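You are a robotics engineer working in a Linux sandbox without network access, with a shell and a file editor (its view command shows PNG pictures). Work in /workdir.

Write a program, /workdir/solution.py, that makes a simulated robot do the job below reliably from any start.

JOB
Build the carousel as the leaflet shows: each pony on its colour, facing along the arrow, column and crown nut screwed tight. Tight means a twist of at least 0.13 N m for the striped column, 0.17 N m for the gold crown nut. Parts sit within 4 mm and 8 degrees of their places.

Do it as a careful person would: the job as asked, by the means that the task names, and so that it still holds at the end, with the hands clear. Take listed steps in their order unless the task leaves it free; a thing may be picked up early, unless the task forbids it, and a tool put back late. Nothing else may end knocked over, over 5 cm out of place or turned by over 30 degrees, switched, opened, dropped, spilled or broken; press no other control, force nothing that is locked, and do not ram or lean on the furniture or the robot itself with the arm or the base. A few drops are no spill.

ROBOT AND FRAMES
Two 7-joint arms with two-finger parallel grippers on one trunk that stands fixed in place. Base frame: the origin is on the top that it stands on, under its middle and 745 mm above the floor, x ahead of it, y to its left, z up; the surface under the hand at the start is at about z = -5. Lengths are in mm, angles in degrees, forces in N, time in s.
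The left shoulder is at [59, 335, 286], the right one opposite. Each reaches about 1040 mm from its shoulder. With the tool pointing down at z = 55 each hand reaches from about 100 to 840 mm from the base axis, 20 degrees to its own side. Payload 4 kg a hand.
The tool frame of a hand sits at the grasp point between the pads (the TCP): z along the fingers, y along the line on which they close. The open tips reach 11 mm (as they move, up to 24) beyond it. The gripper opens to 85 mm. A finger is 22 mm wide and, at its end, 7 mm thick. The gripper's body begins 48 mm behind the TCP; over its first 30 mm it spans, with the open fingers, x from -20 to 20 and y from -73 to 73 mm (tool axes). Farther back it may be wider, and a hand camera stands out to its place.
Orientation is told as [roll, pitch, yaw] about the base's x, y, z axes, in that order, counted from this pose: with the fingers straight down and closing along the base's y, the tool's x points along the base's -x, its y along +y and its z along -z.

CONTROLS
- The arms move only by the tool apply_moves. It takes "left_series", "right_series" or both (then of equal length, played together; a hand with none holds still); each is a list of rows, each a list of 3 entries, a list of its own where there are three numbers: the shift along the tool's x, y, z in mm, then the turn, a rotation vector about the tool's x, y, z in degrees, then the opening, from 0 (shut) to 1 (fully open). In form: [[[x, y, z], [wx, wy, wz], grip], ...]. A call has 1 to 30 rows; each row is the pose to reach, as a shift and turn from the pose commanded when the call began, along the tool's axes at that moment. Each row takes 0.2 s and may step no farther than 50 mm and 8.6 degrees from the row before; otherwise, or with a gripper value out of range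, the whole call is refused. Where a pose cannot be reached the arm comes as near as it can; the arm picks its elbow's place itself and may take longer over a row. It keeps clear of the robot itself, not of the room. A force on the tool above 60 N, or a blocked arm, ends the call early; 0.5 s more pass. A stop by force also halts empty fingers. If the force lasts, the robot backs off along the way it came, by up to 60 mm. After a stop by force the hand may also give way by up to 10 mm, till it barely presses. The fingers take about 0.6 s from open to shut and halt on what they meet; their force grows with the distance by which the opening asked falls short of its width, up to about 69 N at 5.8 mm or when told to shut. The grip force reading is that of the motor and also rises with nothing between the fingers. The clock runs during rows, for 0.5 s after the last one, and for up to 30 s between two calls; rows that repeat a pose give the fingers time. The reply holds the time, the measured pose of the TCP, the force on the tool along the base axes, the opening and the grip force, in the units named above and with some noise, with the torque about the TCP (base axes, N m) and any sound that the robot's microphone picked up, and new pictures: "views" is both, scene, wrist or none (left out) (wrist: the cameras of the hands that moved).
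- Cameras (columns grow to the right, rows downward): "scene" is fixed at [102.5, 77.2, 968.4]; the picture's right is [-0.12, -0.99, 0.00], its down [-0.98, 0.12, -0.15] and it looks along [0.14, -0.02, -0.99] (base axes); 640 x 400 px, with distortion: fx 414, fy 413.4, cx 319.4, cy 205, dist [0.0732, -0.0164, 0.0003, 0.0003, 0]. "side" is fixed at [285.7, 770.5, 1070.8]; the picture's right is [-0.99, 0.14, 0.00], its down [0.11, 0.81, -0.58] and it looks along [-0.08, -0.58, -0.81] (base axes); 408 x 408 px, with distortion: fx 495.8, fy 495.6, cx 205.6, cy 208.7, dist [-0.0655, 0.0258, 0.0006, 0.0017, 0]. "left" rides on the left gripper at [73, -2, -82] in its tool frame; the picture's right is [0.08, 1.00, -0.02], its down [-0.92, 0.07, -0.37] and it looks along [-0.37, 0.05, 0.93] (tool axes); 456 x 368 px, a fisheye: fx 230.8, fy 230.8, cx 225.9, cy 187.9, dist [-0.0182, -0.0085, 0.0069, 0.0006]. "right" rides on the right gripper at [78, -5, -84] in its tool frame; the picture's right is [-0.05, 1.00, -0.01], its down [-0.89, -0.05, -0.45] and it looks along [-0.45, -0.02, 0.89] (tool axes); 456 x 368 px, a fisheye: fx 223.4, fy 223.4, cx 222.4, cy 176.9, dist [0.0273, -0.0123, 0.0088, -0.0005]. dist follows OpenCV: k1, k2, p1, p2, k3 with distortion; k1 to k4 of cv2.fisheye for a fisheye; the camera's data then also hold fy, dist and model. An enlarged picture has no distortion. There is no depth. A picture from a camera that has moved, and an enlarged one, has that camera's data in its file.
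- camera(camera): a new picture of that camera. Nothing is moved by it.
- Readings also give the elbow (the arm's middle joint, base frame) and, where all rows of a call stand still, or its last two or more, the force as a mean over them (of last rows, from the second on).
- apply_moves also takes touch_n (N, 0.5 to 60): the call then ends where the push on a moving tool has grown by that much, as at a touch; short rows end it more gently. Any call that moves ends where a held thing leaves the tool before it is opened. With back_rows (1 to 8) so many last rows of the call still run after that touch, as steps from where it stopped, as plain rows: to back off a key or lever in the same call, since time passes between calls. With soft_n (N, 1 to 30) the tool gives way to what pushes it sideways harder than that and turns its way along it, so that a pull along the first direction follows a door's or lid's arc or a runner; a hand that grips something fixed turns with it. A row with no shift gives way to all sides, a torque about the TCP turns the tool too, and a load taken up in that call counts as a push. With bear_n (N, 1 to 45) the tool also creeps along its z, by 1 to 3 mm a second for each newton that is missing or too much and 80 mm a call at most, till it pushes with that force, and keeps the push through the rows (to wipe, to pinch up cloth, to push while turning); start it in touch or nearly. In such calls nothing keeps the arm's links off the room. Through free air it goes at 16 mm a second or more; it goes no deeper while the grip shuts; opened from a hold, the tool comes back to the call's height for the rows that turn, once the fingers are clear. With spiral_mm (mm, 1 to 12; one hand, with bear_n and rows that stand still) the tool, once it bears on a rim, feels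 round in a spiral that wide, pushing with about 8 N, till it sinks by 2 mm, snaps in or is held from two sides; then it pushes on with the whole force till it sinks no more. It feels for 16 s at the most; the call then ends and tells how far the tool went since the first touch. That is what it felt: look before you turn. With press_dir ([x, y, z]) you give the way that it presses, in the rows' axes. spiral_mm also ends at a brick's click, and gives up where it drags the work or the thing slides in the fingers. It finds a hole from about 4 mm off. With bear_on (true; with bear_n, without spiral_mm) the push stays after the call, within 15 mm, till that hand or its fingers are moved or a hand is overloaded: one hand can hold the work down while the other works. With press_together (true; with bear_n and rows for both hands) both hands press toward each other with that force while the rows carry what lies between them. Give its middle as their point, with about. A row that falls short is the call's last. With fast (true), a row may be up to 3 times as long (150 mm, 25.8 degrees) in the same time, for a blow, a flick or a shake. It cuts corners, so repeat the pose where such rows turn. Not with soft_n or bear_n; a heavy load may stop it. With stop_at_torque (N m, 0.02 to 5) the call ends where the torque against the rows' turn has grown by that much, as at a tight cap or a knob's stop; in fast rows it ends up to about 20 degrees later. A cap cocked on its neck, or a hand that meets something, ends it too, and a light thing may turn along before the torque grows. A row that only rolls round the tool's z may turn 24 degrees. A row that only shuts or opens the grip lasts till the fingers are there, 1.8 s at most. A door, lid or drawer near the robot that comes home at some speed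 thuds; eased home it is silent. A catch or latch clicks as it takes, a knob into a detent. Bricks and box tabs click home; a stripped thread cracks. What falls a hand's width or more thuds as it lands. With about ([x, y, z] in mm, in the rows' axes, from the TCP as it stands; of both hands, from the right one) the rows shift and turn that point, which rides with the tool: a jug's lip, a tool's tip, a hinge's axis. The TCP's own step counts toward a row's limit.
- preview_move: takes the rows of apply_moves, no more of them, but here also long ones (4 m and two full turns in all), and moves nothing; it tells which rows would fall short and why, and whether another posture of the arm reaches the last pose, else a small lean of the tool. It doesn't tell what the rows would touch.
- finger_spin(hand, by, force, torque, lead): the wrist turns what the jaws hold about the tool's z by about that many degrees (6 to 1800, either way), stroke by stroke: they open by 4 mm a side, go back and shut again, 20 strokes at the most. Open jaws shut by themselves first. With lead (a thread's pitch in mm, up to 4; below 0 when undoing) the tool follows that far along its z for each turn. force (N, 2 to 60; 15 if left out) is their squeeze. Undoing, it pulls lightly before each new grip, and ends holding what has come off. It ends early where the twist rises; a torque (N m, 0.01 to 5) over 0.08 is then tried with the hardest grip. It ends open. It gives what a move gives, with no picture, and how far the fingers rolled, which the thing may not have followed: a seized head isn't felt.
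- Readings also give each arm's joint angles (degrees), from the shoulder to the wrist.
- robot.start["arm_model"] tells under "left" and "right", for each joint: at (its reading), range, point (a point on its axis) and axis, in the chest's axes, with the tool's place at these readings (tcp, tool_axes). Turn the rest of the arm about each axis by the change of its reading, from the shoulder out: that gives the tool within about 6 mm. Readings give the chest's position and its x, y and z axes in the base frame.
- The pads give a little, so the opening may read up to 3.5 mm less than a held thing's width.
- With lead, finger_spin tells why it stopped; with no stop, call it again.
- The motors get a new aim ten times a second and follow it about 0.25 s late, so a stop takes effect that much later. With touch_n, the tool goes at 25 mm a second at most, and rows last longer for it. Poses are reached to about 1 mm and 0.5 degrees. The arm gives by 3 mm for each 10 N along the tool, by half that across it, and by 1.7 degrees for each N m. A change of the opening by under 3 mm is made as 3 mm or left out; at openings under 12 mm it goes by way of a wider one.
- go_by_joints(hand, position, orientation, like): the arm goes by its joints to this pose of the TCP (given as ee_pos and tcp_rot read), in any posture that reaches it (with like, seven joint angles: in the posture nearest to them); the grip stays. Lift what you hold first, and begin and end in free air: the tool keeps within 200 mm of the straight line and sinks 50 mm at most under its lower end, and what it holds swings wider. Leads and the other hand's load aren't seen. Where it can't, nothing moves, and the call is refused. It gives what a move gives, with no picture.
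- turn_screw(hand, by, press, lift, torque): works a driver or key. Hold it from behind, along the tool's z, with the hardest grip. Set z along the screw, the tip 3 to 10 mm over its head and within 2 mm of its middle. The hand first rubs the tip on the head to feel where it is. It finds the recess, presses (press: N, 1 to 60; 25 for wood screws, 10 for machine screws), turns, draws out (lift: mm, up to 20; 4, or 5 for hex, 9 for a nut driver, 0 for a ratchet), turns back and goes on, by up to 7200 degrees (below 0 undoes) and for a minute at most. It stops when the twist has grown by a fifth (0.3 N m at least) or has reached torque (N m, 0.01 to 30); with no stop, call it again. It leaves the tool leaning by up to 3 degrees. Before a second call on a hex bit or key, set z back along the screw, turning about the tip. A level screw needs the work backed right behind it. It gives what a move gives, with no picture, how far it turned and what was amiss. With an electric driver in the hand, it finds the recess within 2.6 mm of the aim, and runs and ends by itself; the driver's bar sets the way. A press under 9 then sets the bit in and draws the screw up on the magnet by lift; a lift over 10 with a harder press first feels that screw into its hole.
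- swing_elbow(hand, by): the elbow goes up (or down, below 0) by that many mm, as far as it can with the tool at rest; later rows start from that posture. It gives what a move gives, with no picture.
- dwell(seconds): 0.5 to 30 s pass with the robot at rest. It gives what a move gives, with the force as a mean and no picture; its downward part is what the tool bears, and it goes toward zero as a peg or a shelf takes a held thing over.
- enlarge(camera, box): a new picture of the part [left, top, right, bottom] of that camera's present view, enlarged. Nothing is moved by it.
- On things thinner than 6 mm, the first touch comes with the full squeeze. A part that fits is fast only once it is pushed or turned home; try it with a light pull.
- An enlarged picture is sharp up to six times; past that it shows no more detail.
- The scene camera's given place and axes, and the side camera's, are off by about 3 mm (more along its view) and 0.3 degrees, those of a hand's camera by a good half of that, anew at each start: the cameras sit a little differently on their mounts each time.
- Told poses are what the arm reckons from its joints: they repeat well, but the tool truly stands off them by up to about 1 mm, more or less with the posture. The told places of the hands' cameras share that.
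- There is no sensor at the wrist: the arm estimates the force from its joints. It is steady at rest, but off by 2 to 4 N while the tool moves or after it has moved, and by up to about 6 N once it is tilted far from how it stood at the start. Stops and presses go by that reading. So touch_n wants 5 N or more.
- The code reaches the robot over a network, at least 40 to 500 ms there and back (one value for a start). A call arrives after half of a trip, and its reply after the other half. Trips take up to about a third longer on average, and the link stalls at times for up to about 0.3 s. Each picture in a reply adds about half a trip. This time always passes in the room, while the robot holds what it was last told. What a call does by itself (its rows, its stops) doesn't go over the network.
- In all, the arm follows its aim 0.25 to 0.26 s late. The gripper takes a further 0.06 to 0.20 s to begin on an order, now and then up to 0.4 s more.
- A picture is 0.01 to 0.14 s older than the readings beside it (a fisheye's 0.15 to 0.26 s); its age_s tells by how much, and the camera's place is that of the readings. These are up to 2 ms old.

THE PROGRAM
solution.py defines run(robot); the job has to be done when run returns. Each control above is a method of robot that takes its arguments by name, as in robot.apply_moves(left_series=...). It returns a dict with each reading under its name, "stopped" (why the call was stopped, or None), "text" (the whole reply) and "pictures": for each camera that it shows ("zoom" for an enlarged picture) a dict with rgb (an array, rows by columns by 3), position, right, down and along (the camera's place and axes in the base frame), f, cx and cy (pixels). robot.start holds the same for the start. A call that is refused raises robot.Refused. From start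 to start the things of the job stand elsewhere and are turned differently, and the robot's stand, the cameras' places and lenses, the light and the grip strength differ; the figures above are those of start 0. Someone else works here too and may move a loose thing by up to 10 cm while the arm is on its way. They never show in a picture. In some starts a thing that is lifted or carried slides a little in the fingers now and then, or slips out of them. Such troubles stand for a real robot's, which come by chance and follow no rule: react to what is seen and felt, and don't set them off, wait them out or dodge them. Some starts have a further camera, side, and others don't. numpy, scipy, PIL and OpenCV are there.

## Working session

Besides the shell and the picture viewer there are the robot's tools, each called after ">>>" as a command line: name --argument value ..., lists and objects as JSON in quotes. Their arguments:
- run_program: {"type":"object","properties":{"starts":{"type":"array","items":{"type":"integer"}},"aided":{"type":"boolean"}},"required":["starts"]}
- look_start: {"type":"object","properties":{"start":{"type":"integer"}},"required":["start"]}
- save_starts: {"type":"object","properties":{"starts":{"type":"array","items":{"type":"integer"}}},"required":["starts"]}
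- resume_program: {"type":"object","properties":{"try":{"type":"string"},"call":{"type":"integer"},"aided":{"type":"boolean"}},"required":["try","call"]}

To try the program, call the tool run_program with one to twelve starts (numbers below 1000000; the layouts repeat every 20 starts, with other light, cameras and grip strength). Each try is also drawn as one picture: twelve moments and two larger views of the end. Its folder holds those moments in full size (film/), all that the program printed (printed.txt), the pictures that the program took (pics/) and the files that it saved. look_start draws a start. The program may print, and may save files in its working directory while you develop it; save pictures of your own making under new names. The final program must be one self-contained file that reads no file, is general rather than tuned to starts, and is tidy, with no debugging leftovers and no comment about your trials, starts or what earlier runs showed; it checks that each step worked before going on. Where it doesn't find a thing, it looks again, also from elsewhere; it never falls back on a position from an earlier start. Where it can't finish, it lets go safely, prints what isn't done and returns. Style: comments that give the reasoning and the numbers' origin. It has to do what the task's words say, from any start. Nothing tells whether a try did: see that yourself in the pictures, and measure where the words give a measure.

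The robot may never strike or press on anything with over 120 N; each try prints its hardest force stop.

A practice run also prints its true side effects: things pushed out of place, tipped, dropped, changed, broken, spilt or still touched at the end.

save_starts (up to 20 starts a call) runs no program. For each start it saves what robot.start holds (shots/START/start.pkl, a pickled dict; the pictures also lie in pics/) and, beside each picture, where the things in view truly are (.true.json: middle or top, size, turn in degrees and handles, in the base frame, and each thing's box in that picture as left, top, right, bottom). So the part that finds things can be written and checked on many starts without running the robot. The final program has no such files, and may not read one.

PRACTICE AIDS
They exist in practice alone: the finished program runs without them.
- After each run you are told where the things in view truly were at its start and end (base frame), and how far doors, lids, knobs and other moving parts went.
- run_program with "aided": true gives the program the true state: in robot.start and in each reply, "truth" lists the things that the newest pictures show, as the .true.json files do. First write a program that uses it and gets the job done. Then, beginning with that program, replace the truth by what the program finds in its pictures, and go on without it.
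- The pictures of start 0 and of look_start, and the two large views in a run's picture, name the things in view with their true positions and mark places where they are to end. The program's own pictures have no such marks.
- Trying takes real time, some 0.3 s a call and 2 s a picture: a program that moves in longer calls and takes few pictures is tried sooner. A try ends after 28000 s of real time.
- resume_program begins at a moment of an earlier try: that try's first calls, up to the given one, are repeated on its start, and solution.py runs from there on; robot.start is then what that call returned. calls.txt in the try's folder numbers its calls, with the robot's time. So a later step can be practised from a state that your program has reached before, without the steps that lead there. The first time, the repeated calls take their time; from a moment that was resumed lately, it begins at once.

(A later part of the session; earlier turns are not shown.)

>>> run_program --starts '[0,1,2,3,4,5]' --aided true

```text
start 0: the program ran to its end; ended at 935 s after 498 calls; force stops 0; side effects: none; picture: runs/013_start0/film.png
truly, at the start (base frame, mm): pink carousel pony middle [209.0, 226.0, 49.0], turned -80.0 degrees; teal carousel pony middle [191.0, 324.0, 49.0], turned -80.0 degrees; purple carousel pony middle [293.0, 240.0, 49.0], turned -80.0 degrees; yellow carousel pony middle [273.0, 338.0, 49.0], turned -80.0 degrees; striped canopy middle [401.0, -142.0, 23.0], turned 44.0 degrees; blue pennant middle [320.0, 253.0, 4.0], turned 159.0 degrees; striped column middle [256.0, -86.0, 65.0], turned -177.0 degrees; gold crown nut middle [200.0, -169.0, 11.0], turned -79.0 degrees; carousel leaflet middle [575.0, 138.0, 127.0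], turned -78.0 degrees; book middle [421.0, 573.0, 98.0], turned -33.0 degrees; carousel platform middle [293.0, 73.0, 17.0], turned -80.0 degrees; green work board middle [312.0, 77.0, 4.0], turned -80.0 degrees; pink t-shirt middle [428.0, -385.0, 27.0], its own corners (two of the hem, then the upper outer ends) [[447.0, -462.0, -4.0], [425.0, -393.0, -4.0], [516.0, -319.0, -4.0], [362.0, -453.0, -4.0]], the middle of its top edge [435.0, -299.0, 0.0], 20% lying open
truly, at the end (base frame, mm): pink carousel pony middle [239.0, 60.0, 55.0], turned -81.0 degrees; teal carousel pony middle [302.0, 19.0, 55.0], turned 9.0 degrees; purple carousel pony middle [342.0, 82.0, 55.0], turned 99.0 degrees; yellow carousel pony middle [280.0, 123.0, 55.0], turned -171.0 degrees; striped canopy middle [290.0, 71.0, 121.0], turned 41.0 degrees; blue pennant middle [300.0, 79.0, 187.0], turned 40.0 degrees; striped column middle [291.0, 71.0, 88.0], turned 131.0 degrees; gold crown nut middle [291.0, 71.0, 159.0], turned -132.0 degrees; carousel platform middle [291.0, 71.0, 17.0], turned -81.0 degrees; green work board middle [312.0, 74.0, 4.0], turned -80.0 degrees; carousel leaflet middle [575.0, 138.0, 127.0], turned -78.0 degrees
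0.38, 0.41]
[ 472  885.9]     EXTRA right_mean force [-0.8, -1.02, 0.52]
[ 472  885.9]     EXTRA left joints allow a turn about the tool's z of [140.0, -350.0]
[ 473  887.5]   EXTRA left joints allow a turn about the tool's z of [130.0, -350.0]
[ 475  893.5]    EXTRA left_mean force [0.43, 0.55, 0.45]
[ 475  893.5]    EXTRA right_mean force [-0.86, -1.15, 0.59]
[ 475  893.5]    EXTRA left joints allow a turn about the tool's z of [90.0, -320.0]
[ 476  894.7]   EXTRA left_mean force [0.41, 0.55, 0.44]
[ 476  894.7]   EXTRA right_mean force [-0.89, -1.13, 0.61]
[ 478  897.0]   EXTRA left joints allow a turn about the tool's z of [80.0, -260.0]
[ 479  898.3]   EXTRA left_mean force [-0.35, -0.82, -1.21]
[ 479  898.3]   EXTRA right_mean force [-0.89, -1.15, 0.6]
[ 481  901.3]    EXTRA left_mean force [-0.34, -0.86, -1.23]
[ 481  901.3]    EXTRA right_mean force [-0.87, -1.17, 0.57]
[ 481  901.3]    EXTRA left joints allow a turn about the tool's z of [80.0, -260.0]
[ 483  908.6]   EXTRA left_mean force [-0.16, 2.47, -1.78]
[ 483  908.6]   EXTRA right_mean force [-0.91, -1.15, 0.67]
[ 485  910.5]   EXTRA left joints allow a turn about the tool's z of [200.0, -170.0]
[ 486  912.4]   EXTRA left joints allow a turn about the tool's z of [200.0, -170.0]
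[ 487  913.3]   EXTRA left joints allow a turn about the tool's z of [200.0, -170.0]
[ 488  919.1]    EXTRA left_mean force [0.45, 2.13, -0.73]
[ 488  919.1]    EXTRA right_mean force [-0.81, -1.15, 0.67]
[ 488  919.1]    EXTRA left joints allow a turn about the tool's z of [200.0, -170.0]
[ 489  922.7]  EXTRA left joints allow a turn about the tool's z of [360.0, -60.0]
[ 490  923.9]     EXTRA left_mean force [-0.17, 1.06, -0.03]
[ 490  923.9]     EXTRA right_mean force [-0.8, -1.18, 0.67]
[ 490  923.9]     EXTRA left joints allow a turn about the tool's z of [360.0, -60.0]
[ 491  925.7]   EXTRA left joints allow a turn about the tool's z of [300.0, -60.0]
[ 493  929.9]    EXTRA left_mean force [0.41, 1.24, -0.08]
[ 493  929.9]    EXTRA right_mean force [-0.79, -1.22, 0.71]
[ 493  929.9]    EXTRA left joints allow a turn about the tool's z of [330.0, -90.0]
[ 494  931.1]   EXTRA left_mean force [0.41, 1.24, -0.08]
[ 494  931.1]   EXTRA right_mean force [-0.8, -1.21, 0.71]
[ 496  933.6]   EXTRA left joints allow a turn about the tool's z of [260.0, -80.0]
[ 497  934.9]   EXTRA left_mean force [0.47, 0.65, -1.09]
[ 497  934.9]   EXTRA right_mean force [-0.76, -1.2, 0.76]
[ 498  934.9] built 8 tries 18 cpu 37 pics 73

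start 1: the program ran to its end; ended at 398 s after 244 calls; force stops 0; side effects: carousel column was turned back after it was tightened; picture: runs/013_start1/film.png
truly, at the start (base frame, mm): pink carousel pony middle [239.0, 244.0, 52.0], turned -79.0 degrees; teal carousel pony middle [256.0, 153.0, 52.0], turned -79.0 degrees; purple carousel pony middle [334.0, 168.0, 52.0], turned -79.0 degrees; yellow carousel pony middle [316.0, 259.0, 52.0], turned -79.0 degrees; striped canopy middle [433.0, -187.0, 25.0], turned -126.0 degrees; blue pennant middle [282.0, 314.0, 3.0], turned -8.0 degrees; striped column middle [312.0, -112.0, 69.0], turned -60.0 degrees; gold crown nut middle [250.0, -86.0, 15.0], turned 156.0 degrees; carousel leaflet middle [630.0, 6.0, 129.0], turned -79.0 degrees; carousel platform middle [336.0, 11.0, 20.0], turned -79.0 degrees; green work board middle [354.0, 15.0, 6.0], turned -79.0 degrees; toilet roll middle [574.0, 376.0, 45.0], turned -72.0 degrees; pink t-shirt middle [476.0, -445.0, 28.0], its own corners (two of the hem, then the upper outer ends) [[496.0, -522.0, -2.0], [474.0, -453.0, -2.0], [563.0, -378.0, -3.0], [411.0, -514.0, -3.0]], the middle of its top edge [482.0, -359.0, 1.0], 20% lying open
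truly, at the end (base frame, mm): pink carousel pony middle [240.0, 244.0, 52.0], turned -79.0 degrees; teal carousel pony middle [258.0, 153.0, 52.0], turned -79.0 degrees; purple carousel pony middle [335.0, 168.0, 52.0], turned -79.0 degrees; yellow carousel pony middle [318.0, 259.0, 52.0], turned -79.0 degrees; striped canopy middle [434.0, -186.0, 25.0], turned -126.0 degrees; blue pennant middle [283.0, 317.0, 3.0], turned -10.0 degrees; striped column middle [337.0, 11.0, 96.0], turned -168.0 degrees; gold crown nut middle [461.0, -20.0, 19.0], turned 68.0 degrees; carousel platform middle [337.0, 11.0, 20.0], turned -79.0 degrees; green work board middle [356.0, 16.0, 6.0], turned -79.0 degrees; carousel leaflet middle [630.0, 6.0, 129.0], turned -79.0 degrees
0.0]
[ 228  376.0]   EXTRA right joints allow a turn about the tool's z of [240.0, -230.0]
[ 229  377.1]   EXTRA right joints allow a turn about the tool's z of [220.0, -250.0]
[ 230  378.3]   EXTRA right joints allow a turn about the tool's z of [210.0, -260.0]
[ 231  379.5]   EXTRA right joints allow a turn about the tool's z of [190.0, -280.0]
[ 232  380.6]   EXTRA right joints allow a turn about the tool's z of [180.0, -290.0]
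[ 233  381.8]   EXTRA right joints allow a turn about the tool's z of [160.0, -310.0]
[ 234  383.0]   EXTRA right joints allow a turn about the tool's z of [150.0, -320.0]
[ 235  384.1]   EXTRA right joints allow a turn about the tool's z of [130.0, -340.0]
[ 236  385.3]   EXTRA right joints allow a turn about the tool's z of [120.0, -350.0]
[ 237  386.4]   EXTRA right joints allow a turn about the tool's z of [100.0, -360.0]
[ 238  387.4]    EXTRA right joints allow a turn about the tool's z of [100.0, -360.0]
[ 239  388.4]    EXTRA right joints allow a turn about the tool's z of [100.0, -360.0]
[ 240  389.7]     EXTRA left_mean force [2.78, 1.2, 0.16]
[ 240  389.7]     EXTRA right_mean force [2.28, 0.66, 2.22]
[ 240  389.7]     EXTRA right joints allow a turn about the tool's z of [100.0, -360.0]
[ 241  394.3]   EXTRA right joints allow a turn about the tool's z of [340.0, -130.0]
[ 242  395.5]    EXTRA left_mean force [2.78, 1.19, 0.17]
[ 242  395.5]    EXTRA right_mean force [1.84, 1.36, -2.66]
[ 242  395.5]    EXTRA right joints allow a turn about the tool's z of [340.0, -130.0]
[ 243  396.6]     EXTRA left_mean force [2.78, 1.18, 0.19]
[ 243  396.6]     EXTRA right_mean force [1.44, 0.55, -2.91]
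[ 243  396.6]     EXTRA right joints allow a turn about the tool's z of [340.0, -130.0]
[ 244  398.1]   EXTRA right joints allow a turn about the tool's z of [350.0, -130.0]
[ 244  398.1] !! the column does not come tight
[ 244  398.1] !! no clear way for the right hand
[ 244  398.1] !! no clear way for the right hand
[ 244  398.1] !! no clear way for the right hand
[ 244  398.1] !! no clear way for the right hand
[ 244  398.1] !! no clear way for the right hand
[ 244  398.1] !! no clear way for the right hand
[ 244  398.1] !! no clear way for the right hand
[ 244  398.1] !! no clear way for the right hand
[ 244  398.1] !! no clear way for the right hand
[ 244  398.1] !! the column could not be fitted; not done: column, teal pony, purple pony, pink pony, yellow pony, canopy, nut, pennant
[ 244  398.1] built 0 tries 1 cpu 22 pics 25

start 2: the program ran to its end; ended at 920 s after 495 calls; force stops 0; side effects: none; picture: runs/013_start2/film.png
truly, at the start (base frame, mm): pink carousel pony middle [225.0, 239.0, 50.0], turned -81.0 degrees; teal carousel pony middle [240.0, 146.0, 50.0], turned -81.0 degrees; purple carousel pony middle [319.0, 159.0, 50.0], turned -81.0 degrees; yellow carousel pony middle [304.0, 252.0, 50.0], turned -81.0 degrees; striped canopy middle [432.0, -182.0, 23.0], turned -16.0 degrees; blue pennant middle [264.0, 330.0, -2.0], turned 18.0 degrees; striped column middle [280.0, -150.0, 67.0], turned 47.0 degrees; gold crown nut middle [164.0, -126.0, 6.0], turned 90.0 degrees; skittle middle [669.0, -234.0, 73.0], turned 35.0 degrees; carousel leaflet middle [579.0, 122.0, 126.0], turned -82.0 degrees; pink t-shirt middle [443.0, -461.0, 25.0], its own corners (two of the hem, then the upper outer ends) [[461.0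, -538.0, -5.0], [441.0, -469.0, -5.0], [532.0, -397.0, -5.0], [377.0, -528.0, -5.0]], the middle of its top edge [452.0, -375.0, -1.0], 20% lying open; book middle [385.0, 492.0, 96.0], turned -84.0 degrees; carousel platform middle [317.0, -1.0, 17.0], turned -81.0 degrees; green work board middle [336.0, 2.0, 3.0], turned -81.0 degrees
truly, at the end (base frame, mm): pink carousel pony middle [269.0, -7.0, 56.0], turned -85.0 degrees; teal carousel pony middle [325.0, -50.0, 56.0], turned 5.0 degrees; purple carousel pony middle [369.0, 5.0, 56.0], turned 95.0 degrees; yellow carousel pony middle [313.0, 49.0, 56.0], turned -175.0 degrees; striped canopy middle [319.0, -1.0, 125.0], turned -26.0 degrees; blue pennant middle [329.0, 6.0, 194.0], turned 33.0 degrees; striped column middle [319.0, -1.0, 91.0], turned 151.0 degrees; gold crown nut middle [319.0, -1.0, 165.0], turned -112.0 degrees; carousel platform middle [319.0, -1.0, 17.0], turned -85.0 degrees; carousel leaflet middle [579.0, 122.0, 126.0], turned -82.0 degrees; green work board middle [337.0, 4.0, 3.0], turned -81.0 degrees; skittle middle [151.0, 488.0, 73.0], turned -158.0 degrees; book middle [385.0, 492.0, 96.0], turned -84.0 degrees
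EXTRA left joints allow a turn about the tool's z of [210.0, -230.0]
[ 470  876.8]   EXTRA right joints allow a turn about the tool's z of [190.0, -300.0]
[ 471  878.1]   EXTRA left_mean force [0.61, 2.03, 1.5]
[ 471  878.1]   EXTRA right_mean force [-1.42, 1.19, 2.09]
[ 473  880.0]   EXTRA right joints allow a turn about the tool's z of [190.0, -300.0]
[ 474  881.5]   EXTRA right joints allow a turn about the tool's z of [190.0, -300.0]
[ 475  883.7]   EXTRA right joints allow a turn about the tool's z of [190.0, -290.0]
[ 476  885.0]    EXTRA left_mean force [0.53, 2.02, 1.49]
[ 476  885.0]    EXTRA right_mean force [-0.83, 0.6, 4.08]
[ 476  885.0]    EXTRA right joints allow a turn about the tool's z of [190.0, -290.0]
[ 477  886.8]   EXTRA right joints allow a turn about the tool's z of [190.0, -300.0]
[ 478  888.6]   EXTRA right joints allow a turn about the tool's z of [190.0, -320.0]
[ 480  897.4]   EXTRA left_mean force [-0.42, 1.99, 1.12]
[ 480  897.4]   EXTRA right_mean force [-1.31, -0.22, -1.39]
[ 482  899.2]   EXTRA right joints allow a turn about the tool's z of [60.0, -330.0]
[ 483  900.1]   EXTRA right joints allow a turn about the tool's z of [60.0, -330.0]
[ 484  901.1]   EXTRA right joints allow a turn about the tool's z of [60.0, -330.0]
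[ 485  906.7]   EXTRA right joints allow a turn about the tool's z of [60.0, -330.0]
[ 485  906.7]   EXTRA stopped in row 24 (right hand) the force on the tool changed by as much as was asked; the commanded pose now lies on the row's line, as far along as the tool got
[ 486  907.6]    EXTRA right joints allow a turn about the tool's z of [60.0, -330.0]
[ 487  908.7]     EXTRA left_mean force [-0.41, 1.9, 1.04]
[ 487  908.7]     EXTRA right_mean force [-0.05, -0.19, 2.05]
[ 487  908.7]     EXTRA right joints allow a turn about the tool's z of [60.0, -330.0]
[ 488  910.3]   EXTRA right joints allow a turn about the tool's z of [60.0, -330.0]
[ 490  914.6]    EXTRA left_mean force [-0.45, 1.87, 1.02]
[ 490  914.6]    EXTRA right_mean force [-1.78, -0.51, -1.21]
[ 490  914.6]    EXTRA right joints allow a turn about the tool's z of [80.0, -280.0]
[ 491  915.8]   EXTRA left_mean force [-0.44, 1.86, 1.0]
[ 491  915.8]   EXTRA right_mean force [-1.76, -0.53, -1.26]
[ 493  918.0]   EXTRA right joints allow a turn about the tool's z of [90.0, -320.0]
[ 494  919.2]   EXTRA left_mean force [-0.41, 1.82, 1.01]
[ 494  919.2]   EXTRA right_mean force [-2.43, 1.38, -0.49]
[ 495  919.2] built 8 tries 17 cpu 42 pics 75

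start 3: the program ran to its end; ended at 1007 s after 665 calls; force stops 0; side effects: none; picture: runs/013_start3/film.png
truly, at the start (base frame, mm): pink carousel pony middle [285.0, 174.0, 46.0], turned -86.0 degrees; teal carousel pony middle [197.0, 265.0, 46.0], turned -86.0 degrees; purple carousel pony middle [204.0, 169.0, 46.0], turned -86.0 degrees; yellow carousel pony middle [279.0, 270.0, 46.0], turned -86.0 degrees; striped canopy middle [340.0, -161.0, 20.0], turned 85.0 degrees; blue pennant middle [273.0, 333.0, -3.0], turned -50.0 degrees; striped column middle [215.0, -136.0, 63.0], turned -117.0 degrees; gold crown nut middle [191.0, -211.0, 9.0], turned -89.0 degrees; carousel leaflet middle [560.0, -6.0, 123.0], turned -87.0 degrees; pink t-shirt middle [349.0, -458.0, 23.0], its own corners (two of the hem, then the upper outer ends) [[360.0, -537.0, -8.0], [346.0, -465.0, -8.0], [444.0, -402.0, -8.0], [277.0, -518.0, -8.0]], the middle of its top edge [366.0, -373.0, -4.0], 20% lying open; green work board middle [287.0, 14.0, 0.0], turned -86.0 degrees; carousel platform middle [267.0, 12.0, 14.0], turned -86.0 degrees
truly, at the end (base frame, mm): pink carousel pony middle [216.0, 7.0, 52.0], turned -86.0 degrees; teal carousel pony middle [273.0, -39.0, 52.0], turned 4.0 degrees; purple carousel pony middle [318.0, 18.0, 52.0], turned 94.0 degrees; yellow carousel pony middle [262.0, 63.0, 52.0], turned -176.0 degrees; striped canopy middle [268.0, 12.0, 121.0], turned 93.0 degrees; blue pennant middle [273.0, 332.0, -3.0], turned -53.0 degrees; striped column middle [267.0, 12.0, 87.0], turned 40.0 degrees; gold crown nut middle [378.0, 144.0, 13.0], turned -103.0 degrees; carousel platform middle [267.0, 12.0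, 14.0], turned -86.0 degrees; green work board middle [287.0, 14.0, 0.0], turned -86.0 degrees; carousel leaflet middle [564.0, -4.0, 123.0], turned -86.0 degrees
l's z of [270.0, -130.0]
[ 640  968.7]   EXTRA left_mean force [0.75, 0.4, 0.85]
[ 640  968.7]   EXTRA right_mean force [-0.18, 1.14, 0.92]
[ 642  970.5]   EXTRA right joints allow a turn about the tool's z of [360.0, -160.0]
[ 643  971.5]   EXTRA left_mean force [0.73, 0.39, 0.84]
[ 643  971.5]   EXTRA right_mean force [0.51, 0.06, 0.81]
[ 645  974.3]    EXTRA left_mean force [0.7, 0.4, 0.84]
[ 645  974.3]    EXTRA right_mean force [0.55, 0.09, 0.84]
[ 645  974.3]    EXTRA right joints allow a turn about the tool's z of [360.0, -160.0]
[ 646  978.1]   EXTRA right joints allow a turn about the tool's z of [360.0, -140.0]
[ 647  979.1]   EXTRA left_mean force [0.7, 0.36, 0.83]
[ 647  979.1]   EXTRA right_mean force [-0.2, -0.78, 0.8]
[ 649  980.5]   EXTRA right joints allow a turn about the tool's z of [360.0, -140.0]
[ 650  982.2]   EXTRA right joints allow a turn about the tool's z of [360.0, -140.0]
[ 651  983.0]   EXTRA right joints allow a turn about the tool's z of [360.0, -140.0]
[ 652  984.6]    EXTRA left_mean force [0.72, 0.34, 0.82]
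[ 652  984.6]    EXTRA right_mean force [0.11, 0.08, 0.41]
[ 652  984.6]    EXTRA right joints allow a turn about the tool's z of [360.0, -140.0]
[ 653  986.2]   EXTRA right joints allow a turn about the tool's z of [360.0, -140.0]
[ 655  989.7]   EXTRA left_mean force [0.74, 0.34, 0.83]
[ 655  989.7]   EXTRA right_mean force [0.6, -0.95, -1.05]
[ 657  994.6]   EXTRA right joints allow a turn about the tool's z of [300.0, -160.0]
[ 658  995.6]   EXTRA left_mean force [0.75, 0.33, 0.81]
[ 658  995.6]   EXTRA right_mean force [0.47, -0.05, -1.48]
[ 660  997.0]   EXTRA right joints allow a turn about the tool's z of [300.0, -160.0]
[ 661  997.8]   EXTRA right joints allow a turn about the tool's z of [300.0, -160.0]
[ 662  998.5]   EXTRA right joints allow a turn about the tool's z of [300.0, -160.0]
[ 663 1004.7]   EXTRA right joints allow a turn about the tool's z of [300.0, -160.0]
[ 663 1004.7]   EXTRA stopped in row 28 (right hand) the force on the tool changed by as much as was asked; the commanded pose now lies on the row's line, as far along as the tool got
[ 664 1005.8]     EXTRA left_mean force [0.81, 0.35, 0.82]
[ 664 1005.8]     EXTRA right_mean force [-0.01, -0.87, 2.32]
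[ 664 1005.8]     EXTRA right joints allow a turn about the tool's z of [300.0, -160.0]
[ 665 1007.2]   EXTRA right joints allow a turn about the tool's z of [300.0, -160.0]
[ 665 1007.2] halted
[ 665 1007.2] built 5 tries 15 cpu 67 pics 84

start 4: the program ran to its end; ended at 1022 s after 650 calls; force stops 0; side effects: none; picture: runs/013_start4/film.png
truly, at the start (base frame, mm): pink carousel pony middle [333.0, 144.0, 53.0], turned -98.0 degrees; teal carousel pony middle [252.0, 156.0, 53.0], turned -98.0 degrees; purple carousel pony middle [239.0, 61.0, 53.0], turned -98.0 degrees; yellow carousel pony middle [319.0, 50.0, 53.0], turned -98.0 degrees; striped canopy middle [297.0, -328.0, 26.0], turned 107.0 degrees; blue pennant middle [389.0, 103.0, 5.0], turned -70.0 degrees; striped column middle [162.0, -245.0, 71.0], turned 86.0 degrees; gold crown nut middle [116.0, -207.0, 7.0], turned 164.0 degrees; carousel leaflet middle [548.0, -125.0, 128.0], turned -95.0 degrees; pink t-shirt middle [252.0, -581.0, 28.0], its own corners (two of the hem, then the upper outer ends) [[245.0, -660.0, -3.0], [247.0, -587.0, -3.0], [356.0, -546.0, -3.0], [168.0, -625.0, -3.0]], the middle of its top edge [285.0, -501.0, 1.0], 20% lying open; toy giraffe middle [597.0, 243.0, 55.0], turned 117.0 degrees; green work board middle [288.0, -106.0, 6.0], turned -98.0 degrees; carousel platform middle [269.0, -104.0, 20.0], turned -98.0 degrees
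truly, at the end (base frame, mm): pink carousel pony middle [218.0, -100.0, 59.0], turned -98.0 degrees; teal carousel pony middle [263.0, -155.0, 59.0], turned -8.0 degrees; purple carousel pony middle [318.0, -110.0, 59.0], turned 83.0 degrees; yellow carousel pony middle [274.0, -54.0, 59.0], turned 171.0 degrees; striped canopy middle [268.0, -104.0, 130.0], turned 82.0 degrees; blue pennant middle [389.0, 101.0, 5.0], turned -70.0 degrees; striped column middle [268.0, -104.0, 95.0], turned -98.0 degrees; gold crown nut middle [114.0, -207.0, 8.0], turned 162.0 degrees; carousel platform middle [268.0, -104.0, 20.0], turned -98.0 degrees; green work board middle [289.0, -109.0, 6.0], turned -98.0 degrees; jacket middle [-41.0, 730.0, 318.0], turned -3.0 degrees; toilet roll middle [-21.0, -540.0, 45.0], turned -176.0 degrees; soap dispenser middle [369.0, 342.0, 78.0], turned -43.0 degrees; pink t-shirt middle [252.0, -581.0, 28.0], its own corners (two of the hem, then the upper outer ends) [[245.0, -660.0, -3.0], [247.0, -587.0, -3.0], [356.0, -546.0, -3.0], [168.0, -625.0, -3.0]], the middle of its top edge [285.0, -501.0, 1.0], 20% lying open
ght_mean force [1.17, 1.38, 0.77]
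[ 629  987.7]   EXTRA right joints allow a turn about the tool's z of [340.0, -90.0]
[ 630  988.9]   EXTRA left_mean force [1.25, -0.71, -0.63]
[ 630  988.9]   EXTRA right_mean force [2.37, -0.2, -0.41]
[ 633  995.0]   EXTRA left_mean force [1.24, -0.69, -0.63]
[ 633  995.0]   EXTRA right_mean force [1.82, -0.51, 2.49]
[ 635  997.1]   EXTRA right joints allow a turn about the tool's z of [160.0, -180.0]
[ 636  998.4]   EXTRA left_mean force [1.24, -0.67, -0.63]
[ 636  998.4]   EXTRA right_mean force [2.59, -0.31, 2.48]
[ 638 1000.9]    EXTRA left_mean force [1.22, -0.66, -0.63]
[ 638 1000.9]    EXTRA right_mean force [2.61, -0.27, 2.44]
[ 638 1000.9]    EXTRA right joints allow a turn about the tool's z of [160.0, -180.0]
[ 640 1007.9]   EXTRA right joints allow a turn about the tool's z of [260.0, -20.0]
[ 641 1009.1]   EXTRA left_mean force [1.16, -0.67, -0.59]
[ 641 1009.1]   EXTRA right_mean force [4.15, -0.14, 0.48]
[ 643 1011.0]   EXTRA right joints allow a turn about the tool's z of [260.0, -10.0]
[ 644 1012.5]   EXTRA right joints allow a turn about the tool's z of [270.0, -10.0]
[ 645 1013.4]   EXTRA right joints allow a turn about the tool's z of [270.0, -10.0]
[ 646 1015.1]    EXTRA left_mean force [1.2, -0.67, -0.58]
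[ 646 1015.1]    EXTRA right_mean force [1.95, 1.19, 1.83]
[ 646 1015.1]    EXTRA right joints allow a turn about the tool's z of [270.0, -10.0]
[ 647 1017.0]   EXTRA right joints allow a turn about the tool's z of [260.0, -10.0]
[ 648 1019.0]   EXTRA right joints allow a turn about the tool's z of [260.0, -220.0]
[ 649 1020.4]     EXTRA left_mean force [1.22, -0.66, -0.59]
[ 649 1020.4]     EXTRA right_mean force [1.87, -0.66, 0.96]
[ 649 1020.4]     EXTRA right joints allow a turn about the tool's z of [260.0, -220.0]
[ 650 1021.9]   EXTRA right joints allow a turn about the tool's z of [220.0, -210.0]
[ 650 1021.9] !! no clear way for the right hand
[ 650 1021.9] !! no clear way for the right hand
[ 650 1021.9] !! no clear way for the right hand
[ 650 1021.9] !! no clear way for the right hand
[ 650 1021.9] !! no clear way for the right hand
[ 650 1021.9] !! no clear way for the right hand
[ 650 1021.9] !! no clear way for the right hand
[ 650 1021.9] !! no clear way for the right hand
[ 650 1021.9] !! no clear way for the right hand
[ 650 1021.9] !! no clear way for the right hand
[ 650 1021.9] !! the nut could not be fitted; not done: nut, pennant
[ 650 1021.9] built 6 tries 14 cpu 43 pics 68

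start 5: the program ran to its end; ended at 848 s after 506 calls; force stops 0; side effects: none; picture: runs/013_start5/film.png
truly, at the start (base frame, mm): pink carousel pony middle [234.0, 187.0, 49.0], turned -87.0 degrees; teal carousel pony middle [238.0, 91.0, 48.0], turned -87.0 degrees; purple carousel pony middle [320.0, 95.0, 49.0], turned -87.0 degrees; yellow carousel pony middle [315.0, 191.0, 49.0], turned -87.0 degrees; striped canopy middle [363.0, -249.0, 22.0], turned 123.0 degrees; blue pennant middle [454.0, 62.0, -1.0], turned -149.0 degrees; striped column middle [237.0, -231.0, 65.0], turned 101.0 degrees; gold crown nut middle [120.0, -122.0, 6.0], turned 60.0 degrees; carousel leaflet middle [581.0, 26.0, 125.0], turned -87.0 degrees; succulent middle [571.0, 361.0, 45.0], turned -9.0 degrees; green work board middle [317.0, -65.0, 2.0], turned -87.0 degrees; carousel platform middle [298.0, -66.0, 16.0], turned -87.0 degrees; water jug middle [321.0, 427.0, 57.0], turned 147.0 degrees; book middle [606.0, -494.0, 95.0], turned -172.0 degrees; pink t-shirt middle [369.0, -538.0, 24.0], its own corners (two of the hem, then the upper outer ends) [[377.0, -617.0, -6.0], [365.0, -545.0, -6.0], [465.0, -484.0, -7.0], [294.0, -596.0, -7.0]], the middle of its top edge [387.0, -453.0, -3.0], 20% lying open
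truly, at the end (base frame, mm): pink carousel pony middle [247.0, -70.0, 54.0], turned -88.0 degrees; teal carousel pony middle [302.0, -117.0, 54.0], turned 2.0 degrees; purple carousel pony middle [349.0, -62.0, 54.0], turned 92.0 degrees; yellow carousel pony middle [294.0, -15.0, 54.0], turned -178.0 degrees; striped canopy middle [298.0, -65.0, 123.0], turned 151.0 degrees; blue pennant middle [455.0, 41.0, -1.0], turned -149.0 degrees; striped column middle [298.0, -66.0, 89.0], turned 12.0 degrees; gold crown nut middle [44.0, 52.0, 6.0], turned -19.0 degrees; carousel platform middle [298.0, -66.0, 16.0], turned -88.0 degrees; green work board middle [318.0, -65.0, 2.0], turned -88.0 degrees; carousel leaflet middle [581.0, 26.0, 125.0], turned -87.0 degrees; water jug middle [321.0, 427.0, 57.0], turned 147.0 degrees; jacket middle [-160.0, 697.0, 314.0], turned 7.0 degrees
e [-0.1, 0.41, -0.33]
[ 488  821.2]    EXTRA right_mean force [0.62, -0.48, -0.25]
[ 488  821.2]    EXTRA right joints allow a turn about the tool's z of [130.0, -310.0]
[ 489  822.6]   EXTRA right joints allow a turn about the tool's z of [130.0, -310.0]
[ 491  831.7]   EXTRA right hand out of reach, approached as far as the arm can row 5 (row 5: the arm would meet the robot's body; short by 4.0 mm and 0.0 degrees)
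[ 491  831.7]   EXTRA right joints allow a turn about the tool's z of [160.0, -250.0]
[ 492  832.8]   EXTRA left_mean force [-0.12, 0.33, -0.32]
[ 492  832.8]   EXTRA right_mean force [2.01, 1.11, 1.55]
[ 494  833.9]   EXTRA right hand out of reach, approached as far as the arm can row 1 (row 1: the arm would meet the robot's body; short by 3.0 mm and 0.0 degrees)
[ 494  833.9]   EXTRA right joints allow a turn about the tool's z of [160.0, -250.0]
[ 495  834.7]   EXTRA right hand out of reach, approached as far as the arm can row 1 (row 1: the arm would meet the robot's body; short by 5.0 mm and 0.0 degrees)
[ 495  834.7]   EXTRA right joints allow a turn about the tool's z of [160.0, -250.0]
[ 496  835.5]   EXTRA right hand out of reach, approached as far as the arm can row 1 (row 1: the arm would meet the robot's body; short by 21.0 mm and 1.0 degrees)
[ 496  835.5]   EXTRA right joints allow a turn about the tool's z of [160.0, -250.0]
[ 497  836.8]    EXTRA left_mean force [-0.1, 0.3, -0.35]
[ 497  836.8]    EXTRA right_mean force [1.81, 0.49, 1.42]
[ 497  836.8]    EXTRA right joints allow a turn about the tool's z of [160.0, -250.0]
[ 498  838.0]    EXTRA left_mean force [-0.07, 0.29, -0.39]
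[ 498  838.0]    EXTRA right_mean force [1.83, 0.5, 1.43]
[ 498  838.0]    EXTRA right joints allow a turn about the tool's z of [160.0, -250.0]
[ 499  839.5]   EXTRA right joints allow a turn about the tool's z of [180.0, -240.0]
[ 499  839.5] !! the fingers missed the nut
[ 501  843.9]   EXTRA left_mean force [-0.13, 0.2, -0.38]
[ 501  843.9]   EXTRA right_mean force [0.13, 1.35, -0.84]
[ 501  843.9]   EXTRA right joints allow a turn about the tool's z of [170.0, -260.0]
[ 502  845.0]  EXTRA left_mean force [-0.11, 0.22, -0.34]
[ 502  845.0]  EXTRA right_mean force [0.12, 1.35, -0.83]
[ 504  846.9]  EXTRA right joints allow a turn about the tool's z of [190.0, -240.0]
[ 505  848.0]  EXTRA left_mean force [-0.08, 0.19, -0.34]
[ 505  848.0]  EXTRA right_mean force [-0.14, 0.32, 0.19]
[ 506  848.0] halted
[ 506  848.0] built 6 tries 17 cpu 55 pics 86
```

```bash
cd /workdir && ls && wc -l src/*.py && cat dev/tail.py && cat dev/build.py
```

```text
dev
pics
runs
shots
solution.py
src
start0
tmp
   79 src/a_geometry.py
  202 src/b_shapes.py
  228 src/c_vision.py
  166 src/d_arm.py
   82 src/e_kit.py
  263 src/f_bench.py
  224 src/g_handling.py
  143 src/h_job.py
 1387 total


# ===================================================== development tail
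import pickle, time, base64, zlib, sys, traceback
np.set_printoptions(precision=1, suppress=True, linewidth=220)
class DEV:
    calls = 0; clock = 0; truth = {}; when = {}; shots = 0; job = None; depth = 0; saved = {}; log = open("log.txt", "w"); last = None; cpu = time.process_time()
def say(*a, loud=False):
    text = f"[{DEV.calls:4d} {DEV.clock:6.1f}] " + " " * DEV.depth + " ".join(f"{x:.2f}" if isinstance(x, float) else str(x) for x in a)
    DEV.log.write(text + "\n"); DEV.log.flush()
    if loud: sys.stdout.write(text + "\n")
def print(*a): say("!!", *a, loud=True)
def ptxt(p): return f"{p[:3, 3]} yaw {heading(p):.1f} lean {lean(p):.1f}"
KEY = {"nut": "crown nut", "board": "work board", "platform": "carousel platform", "column": "striped column", "canopy": "striped canopy", "pennant": "blue pennant"}
def take_truth(r):
    for t in r.get("truth") or []:
        DEV.truth[t["name"]] = t; DEV.when[t["name"]] = DEV.calls
def vs_truth(th):
    k = KEY.get(th.name, th.name.replace(" pony", " carousel pony"))
    for n, t in DEV.truth.items():
        if k in n:
            return f"| err {th.middle - t['centre']} yaw {wrap(heading(th.pose) - t['yaw']):.0f} tilt {t['tilt']} age {DEV.calls - DEV.when[n]}"
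    return ""
class Proxy:
    def __init__(self, robot):
        self._r = robot; self.start = robot.start; self.Refused = robot.Refused; take_truth(robot.start)
    def __getattr__(self, name):
        f = getattr(self._r, name)
        def g(**kw):
            DEV.calls += 1
            r = f(**kw); DEV.last = r
            DEV.clock = r.get("clock", DEV.clock); take_truth(r)
            if r.get("stopped"): say("stopped:", r["stopped"][:110])
            for k in r:
                if k not in self.start and k not in ("truth",) and r[k]: say("EXTRA", k, r[k], loud=True)
            for line in r.get("text", "").splitlines():
                if any(w in line for w in ("sound", "heard", "thud", "crack", "click")): say("SOUND", line[:200], loud=True)
            if "bear_n" in kw:
                sd = "left" if "left_series" in kw else "right"
                say("bear_n", kw["bear_n"], round(kw[sd + "_series"][-1][1][2]), r[sd + "_ee_pos"], r[sd + "_wrist_force"], "q7", r[sd + "_joint angles"][6], "T", r[sd + "_ft_torque"][2])
            return r
        return g
def overlay(view, th, text, others):
    k = 400 / max(view.rgb.shape[:2]) * 1.5
    im = cv2.resize(np.clip(view.rgb[:, :, ::-1], 0, 255).astype(np.uint8), None, fx=k, fy=k, interpolation=cv2.INTER_CUBIC)
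    P, N, col, _ = th.outline(view, 1.5, others)
    if len(P):
        w = max(0.3, 0.7 * view.grain(P.mean(0))); off, ev = edges_across(view, P, N, col, 3 * w + 1); E = (ev * np.exp(-0.5 * (off / w)**2)).max(1)
        for (u, v), e in zip((view.pixels(P) + 0.5) * k - 0.5, E):
            cv2.circle(im, (int(u * 8), int(v * 8)), 10, (255, 255, 0) if e > 0.5 else (0, 0, 255), -1, cv2.LINE_AA, 3)
    cv2.putText(im, text, (3, 20), 0, 0.7, (0, 255, 255), 2)
    return im
_fit = fit
def fit(thing, views, spread, others=(), *a, **kw):
    out, match = _fit(thing, views, spread, others, *a, **kw)
    f = sys._getframe(1)
    while f.f_code.co_name in ("<genexpr>", "refine", "best_fit"): f = f.f_back
    who = f.f_code.co_name
    if who not in ("match_at",) and kw.get("reach") != 8:
        DEV.shots += 1
        say(f"fit#{DEV.shots} {who} {thing.name} m={match:.2f} moved {out.middle - thing.middle}", ptxt(out.pose), vs_truth(out))
        for i, v in enumerate(views[:2] if thing.name != "board" or who != "measure" else []):
            cv2.imwrite(f"f{DEV.shots:03d}_{i}.jpg", overlay(v, out, f"{DEV.shots} {who} {thing.name} {match:.2f}", others))
    return out, match
def traced(cls, name, before=None, after=None):
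    f = getattr(cls, name)
    def g(self, *a, **kw):
        if before: say(name, before(self, *a, **kw))
        DEV.depth += 1
        try: r = f(self, *a, **kw)
        finally: DEV.depth -= 1
        if after: say(name, "->", after(self, r, *a, **kw))
        return r
    setattr(cls, name, g)
_View = View.__init__
def _vinit(self, picture, offset=(0, 0, 0), hands=()):
    _View(self, picture, offset, hands)
    arm = next((a for a in DEV.job.arms if hands and np.allclose(a.pose, hands[0].pose)), None)
    DEV.saved[DEV.calls] = dict(picture, rgb=cv2.imencode(".jpg", picture["rgb"], [1, 96])[1], offset=offset, tool=arm and arm.pose, width=arm and arm.width,
                                truth=DEV.last.get("truth"), state=state_of(DEV.job), side=arm and arm.side)
View.__init__ = _vinit
def state_of(job):
    return dict(poses={k: v.copy() for k, v in job.poses.items()}, size=job.size.copy(), built=list(job.built), tight=set(job.tight), parked=[a.side for a in job.parked],
                arms={a.side: (a.mount_error, a.mount_match, a.opening, a.load and (a.load.name, a.load.pose)) for a in job.arms}, calls=DEV.calls)
traced(Arm, "swing", after=lambda s, r, g, j: f"{s.side} {ptxt(s.pose)} q {s.joints.round()} like {j.round()}")
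traced(Arm, "set_fingers", after=lambda s, r, o: f"{s.side} {o:.1f} reads {s.width}")
traced(Arm, "calibrate", after=lambda s, r: f"{s.side} {s.mount_error} {s.mount_match:.2f}")
_slide = Arm.slide
def _sl(s, goal, stride=25.0, **o):
    r = _slide(s, goal, stride, **o)
    if o and (stride < 25 or r or "bear_n" in o): say("slide", o, "left", goal[:3, 3] - s.pose[:3, 3], ptxt(s.pose), "F", s.force, f"T {s.twist:.2f} w {s.width}")
    return r
Arm.slide = _sl
traced(Bench, "spot", after=lambda s, r, name, views, *a, **k: f"{name} m={r[1]:.2f} " + (ptxt(r[0].pose) + vs_truth(r[0]) if r[0] else ""))
traced(Bench, "measure", lambda s, g: g.name, lambda s, r, g: f"{r} size {np.array2string(s.size, precision=3)}")
traced(Handler, "plan", after=lambda s, r, th, seats, *a: r and f"{r.arm.side} h{r.grip.height} tool {ptxt(th.pose @ r.hold)} to {r.seat.base} tool {ptxt(s.goal(r.seat) @ r.hold)} cpu {time.process_time() - DEV.cpu:.0f}")
for _n in ("grasp", "put", "release", "withdraw"): traced(Handler, _n, lambda *a: "")
traced(Job, "screw", lambda *a: "", lambda s, r, *a: s.tight)
traced(Job, "misfit", after=lambda s, r, th: f"{th.name} {ptxt(r)}")
STATES = {}
def _adv(s, name):
    STATES[DEV.calls] = state_of(s)
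    if name == STOP_AT: raise KeyboardInterrupt
    DEV.tries = getattr(DEV, "tries", []) + [name]
    if DEV.tries.count(name) > MAX_TRIES: raise KeyboardInterrupt
    return name
traced(Job, "advance", _adv); traced(Job, "set_upright", lambda s, name: STATES.update({DEV.calls: state_of(s)}))
_init = Job.__init__
def _jinit(self, robot):
    DEV.job = self
    if RESUME:
        st, start = pickle.loads(zlib.decompress(base64.b64decode(RESUME)))
        pics = {c: robot.camera(camera=c)["pictures"][c] for c in ("scene", "left", "right")}
        robot.start = {**start, **robot.start, "pictures": pics}
    _init(self, robot)
    STATES["start"] = {k: v for k, v in robot.start.items() if k not in ("pictures", "truth")}
    if RESUME:
        self.poses, self.size, self.built, self.tight = st["poses"], st["size"], st["built"], st["tight"]; DEV.calls += st["calls"]
        for a in self.arms:
            a.mount_error, a.mount_match, a.opening, _ = st["arms"][a.side]
            if a.side in st["parked"]: self.parked.add(a)
        self.survey = lambda: None
        for n in self.built: SEATS.pop(n, None)
Job.__init__ = _jinit
_run = run
def run(robot):
    try:
        _run(Proxy(robot))
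    except KeyboardInterrupt:
        say("halted", loud=True)
    except Exception:
        say(traceback.format_exc()[-900:], loud=True)
    say("built", len(DEV.job.built) - 1, "tries", len(getattr(DEV, "tries", [])), f"cpu {time.process_time() - DEV.cpu:.0f} pics {len(DEV.saved)}", loud=True)
    pickle.dump(dict(views=DEV.saved, states=STATES), open("dump.pkl", "wb"))
# build.py [final] [stop=NAME] [tries=N] [resume=RUNDIR:CALL] [extra=FILE]
import sys,glob,pickle,zlib,base64
o=dict(a.partition('=')[::2] for a in sys.argv[1:])
s=''.join(open(f).read() for f in sorted(glob.glob('/workdir/src/*.py')))
if 'final' not in o:
    res=None
    if 'resume' in o:
        d,c=o['resume'].split(':'); S=pickle.load(open(f'/workdir/runs/{d}/dump.pkl','rb'))['states']
        res=base64.b64encode(zlib.compress(pickle.dumps((S[int(c)],S['start'])))).decode()
    s+=f"\nSTOP_AT={o.get('stop')!r}; MAX_TRIES={o.get('tries',99)}; RESUME={res!r}\n"+open('/workdir/dev/tail.py').read()
    if 'extra' in o: s+=open(o['extra']).read()
compile(s,'solution.py','exec'); open('/workdir/solution.py','w').write(s); print(len(s.splitlines()),'lines')
```

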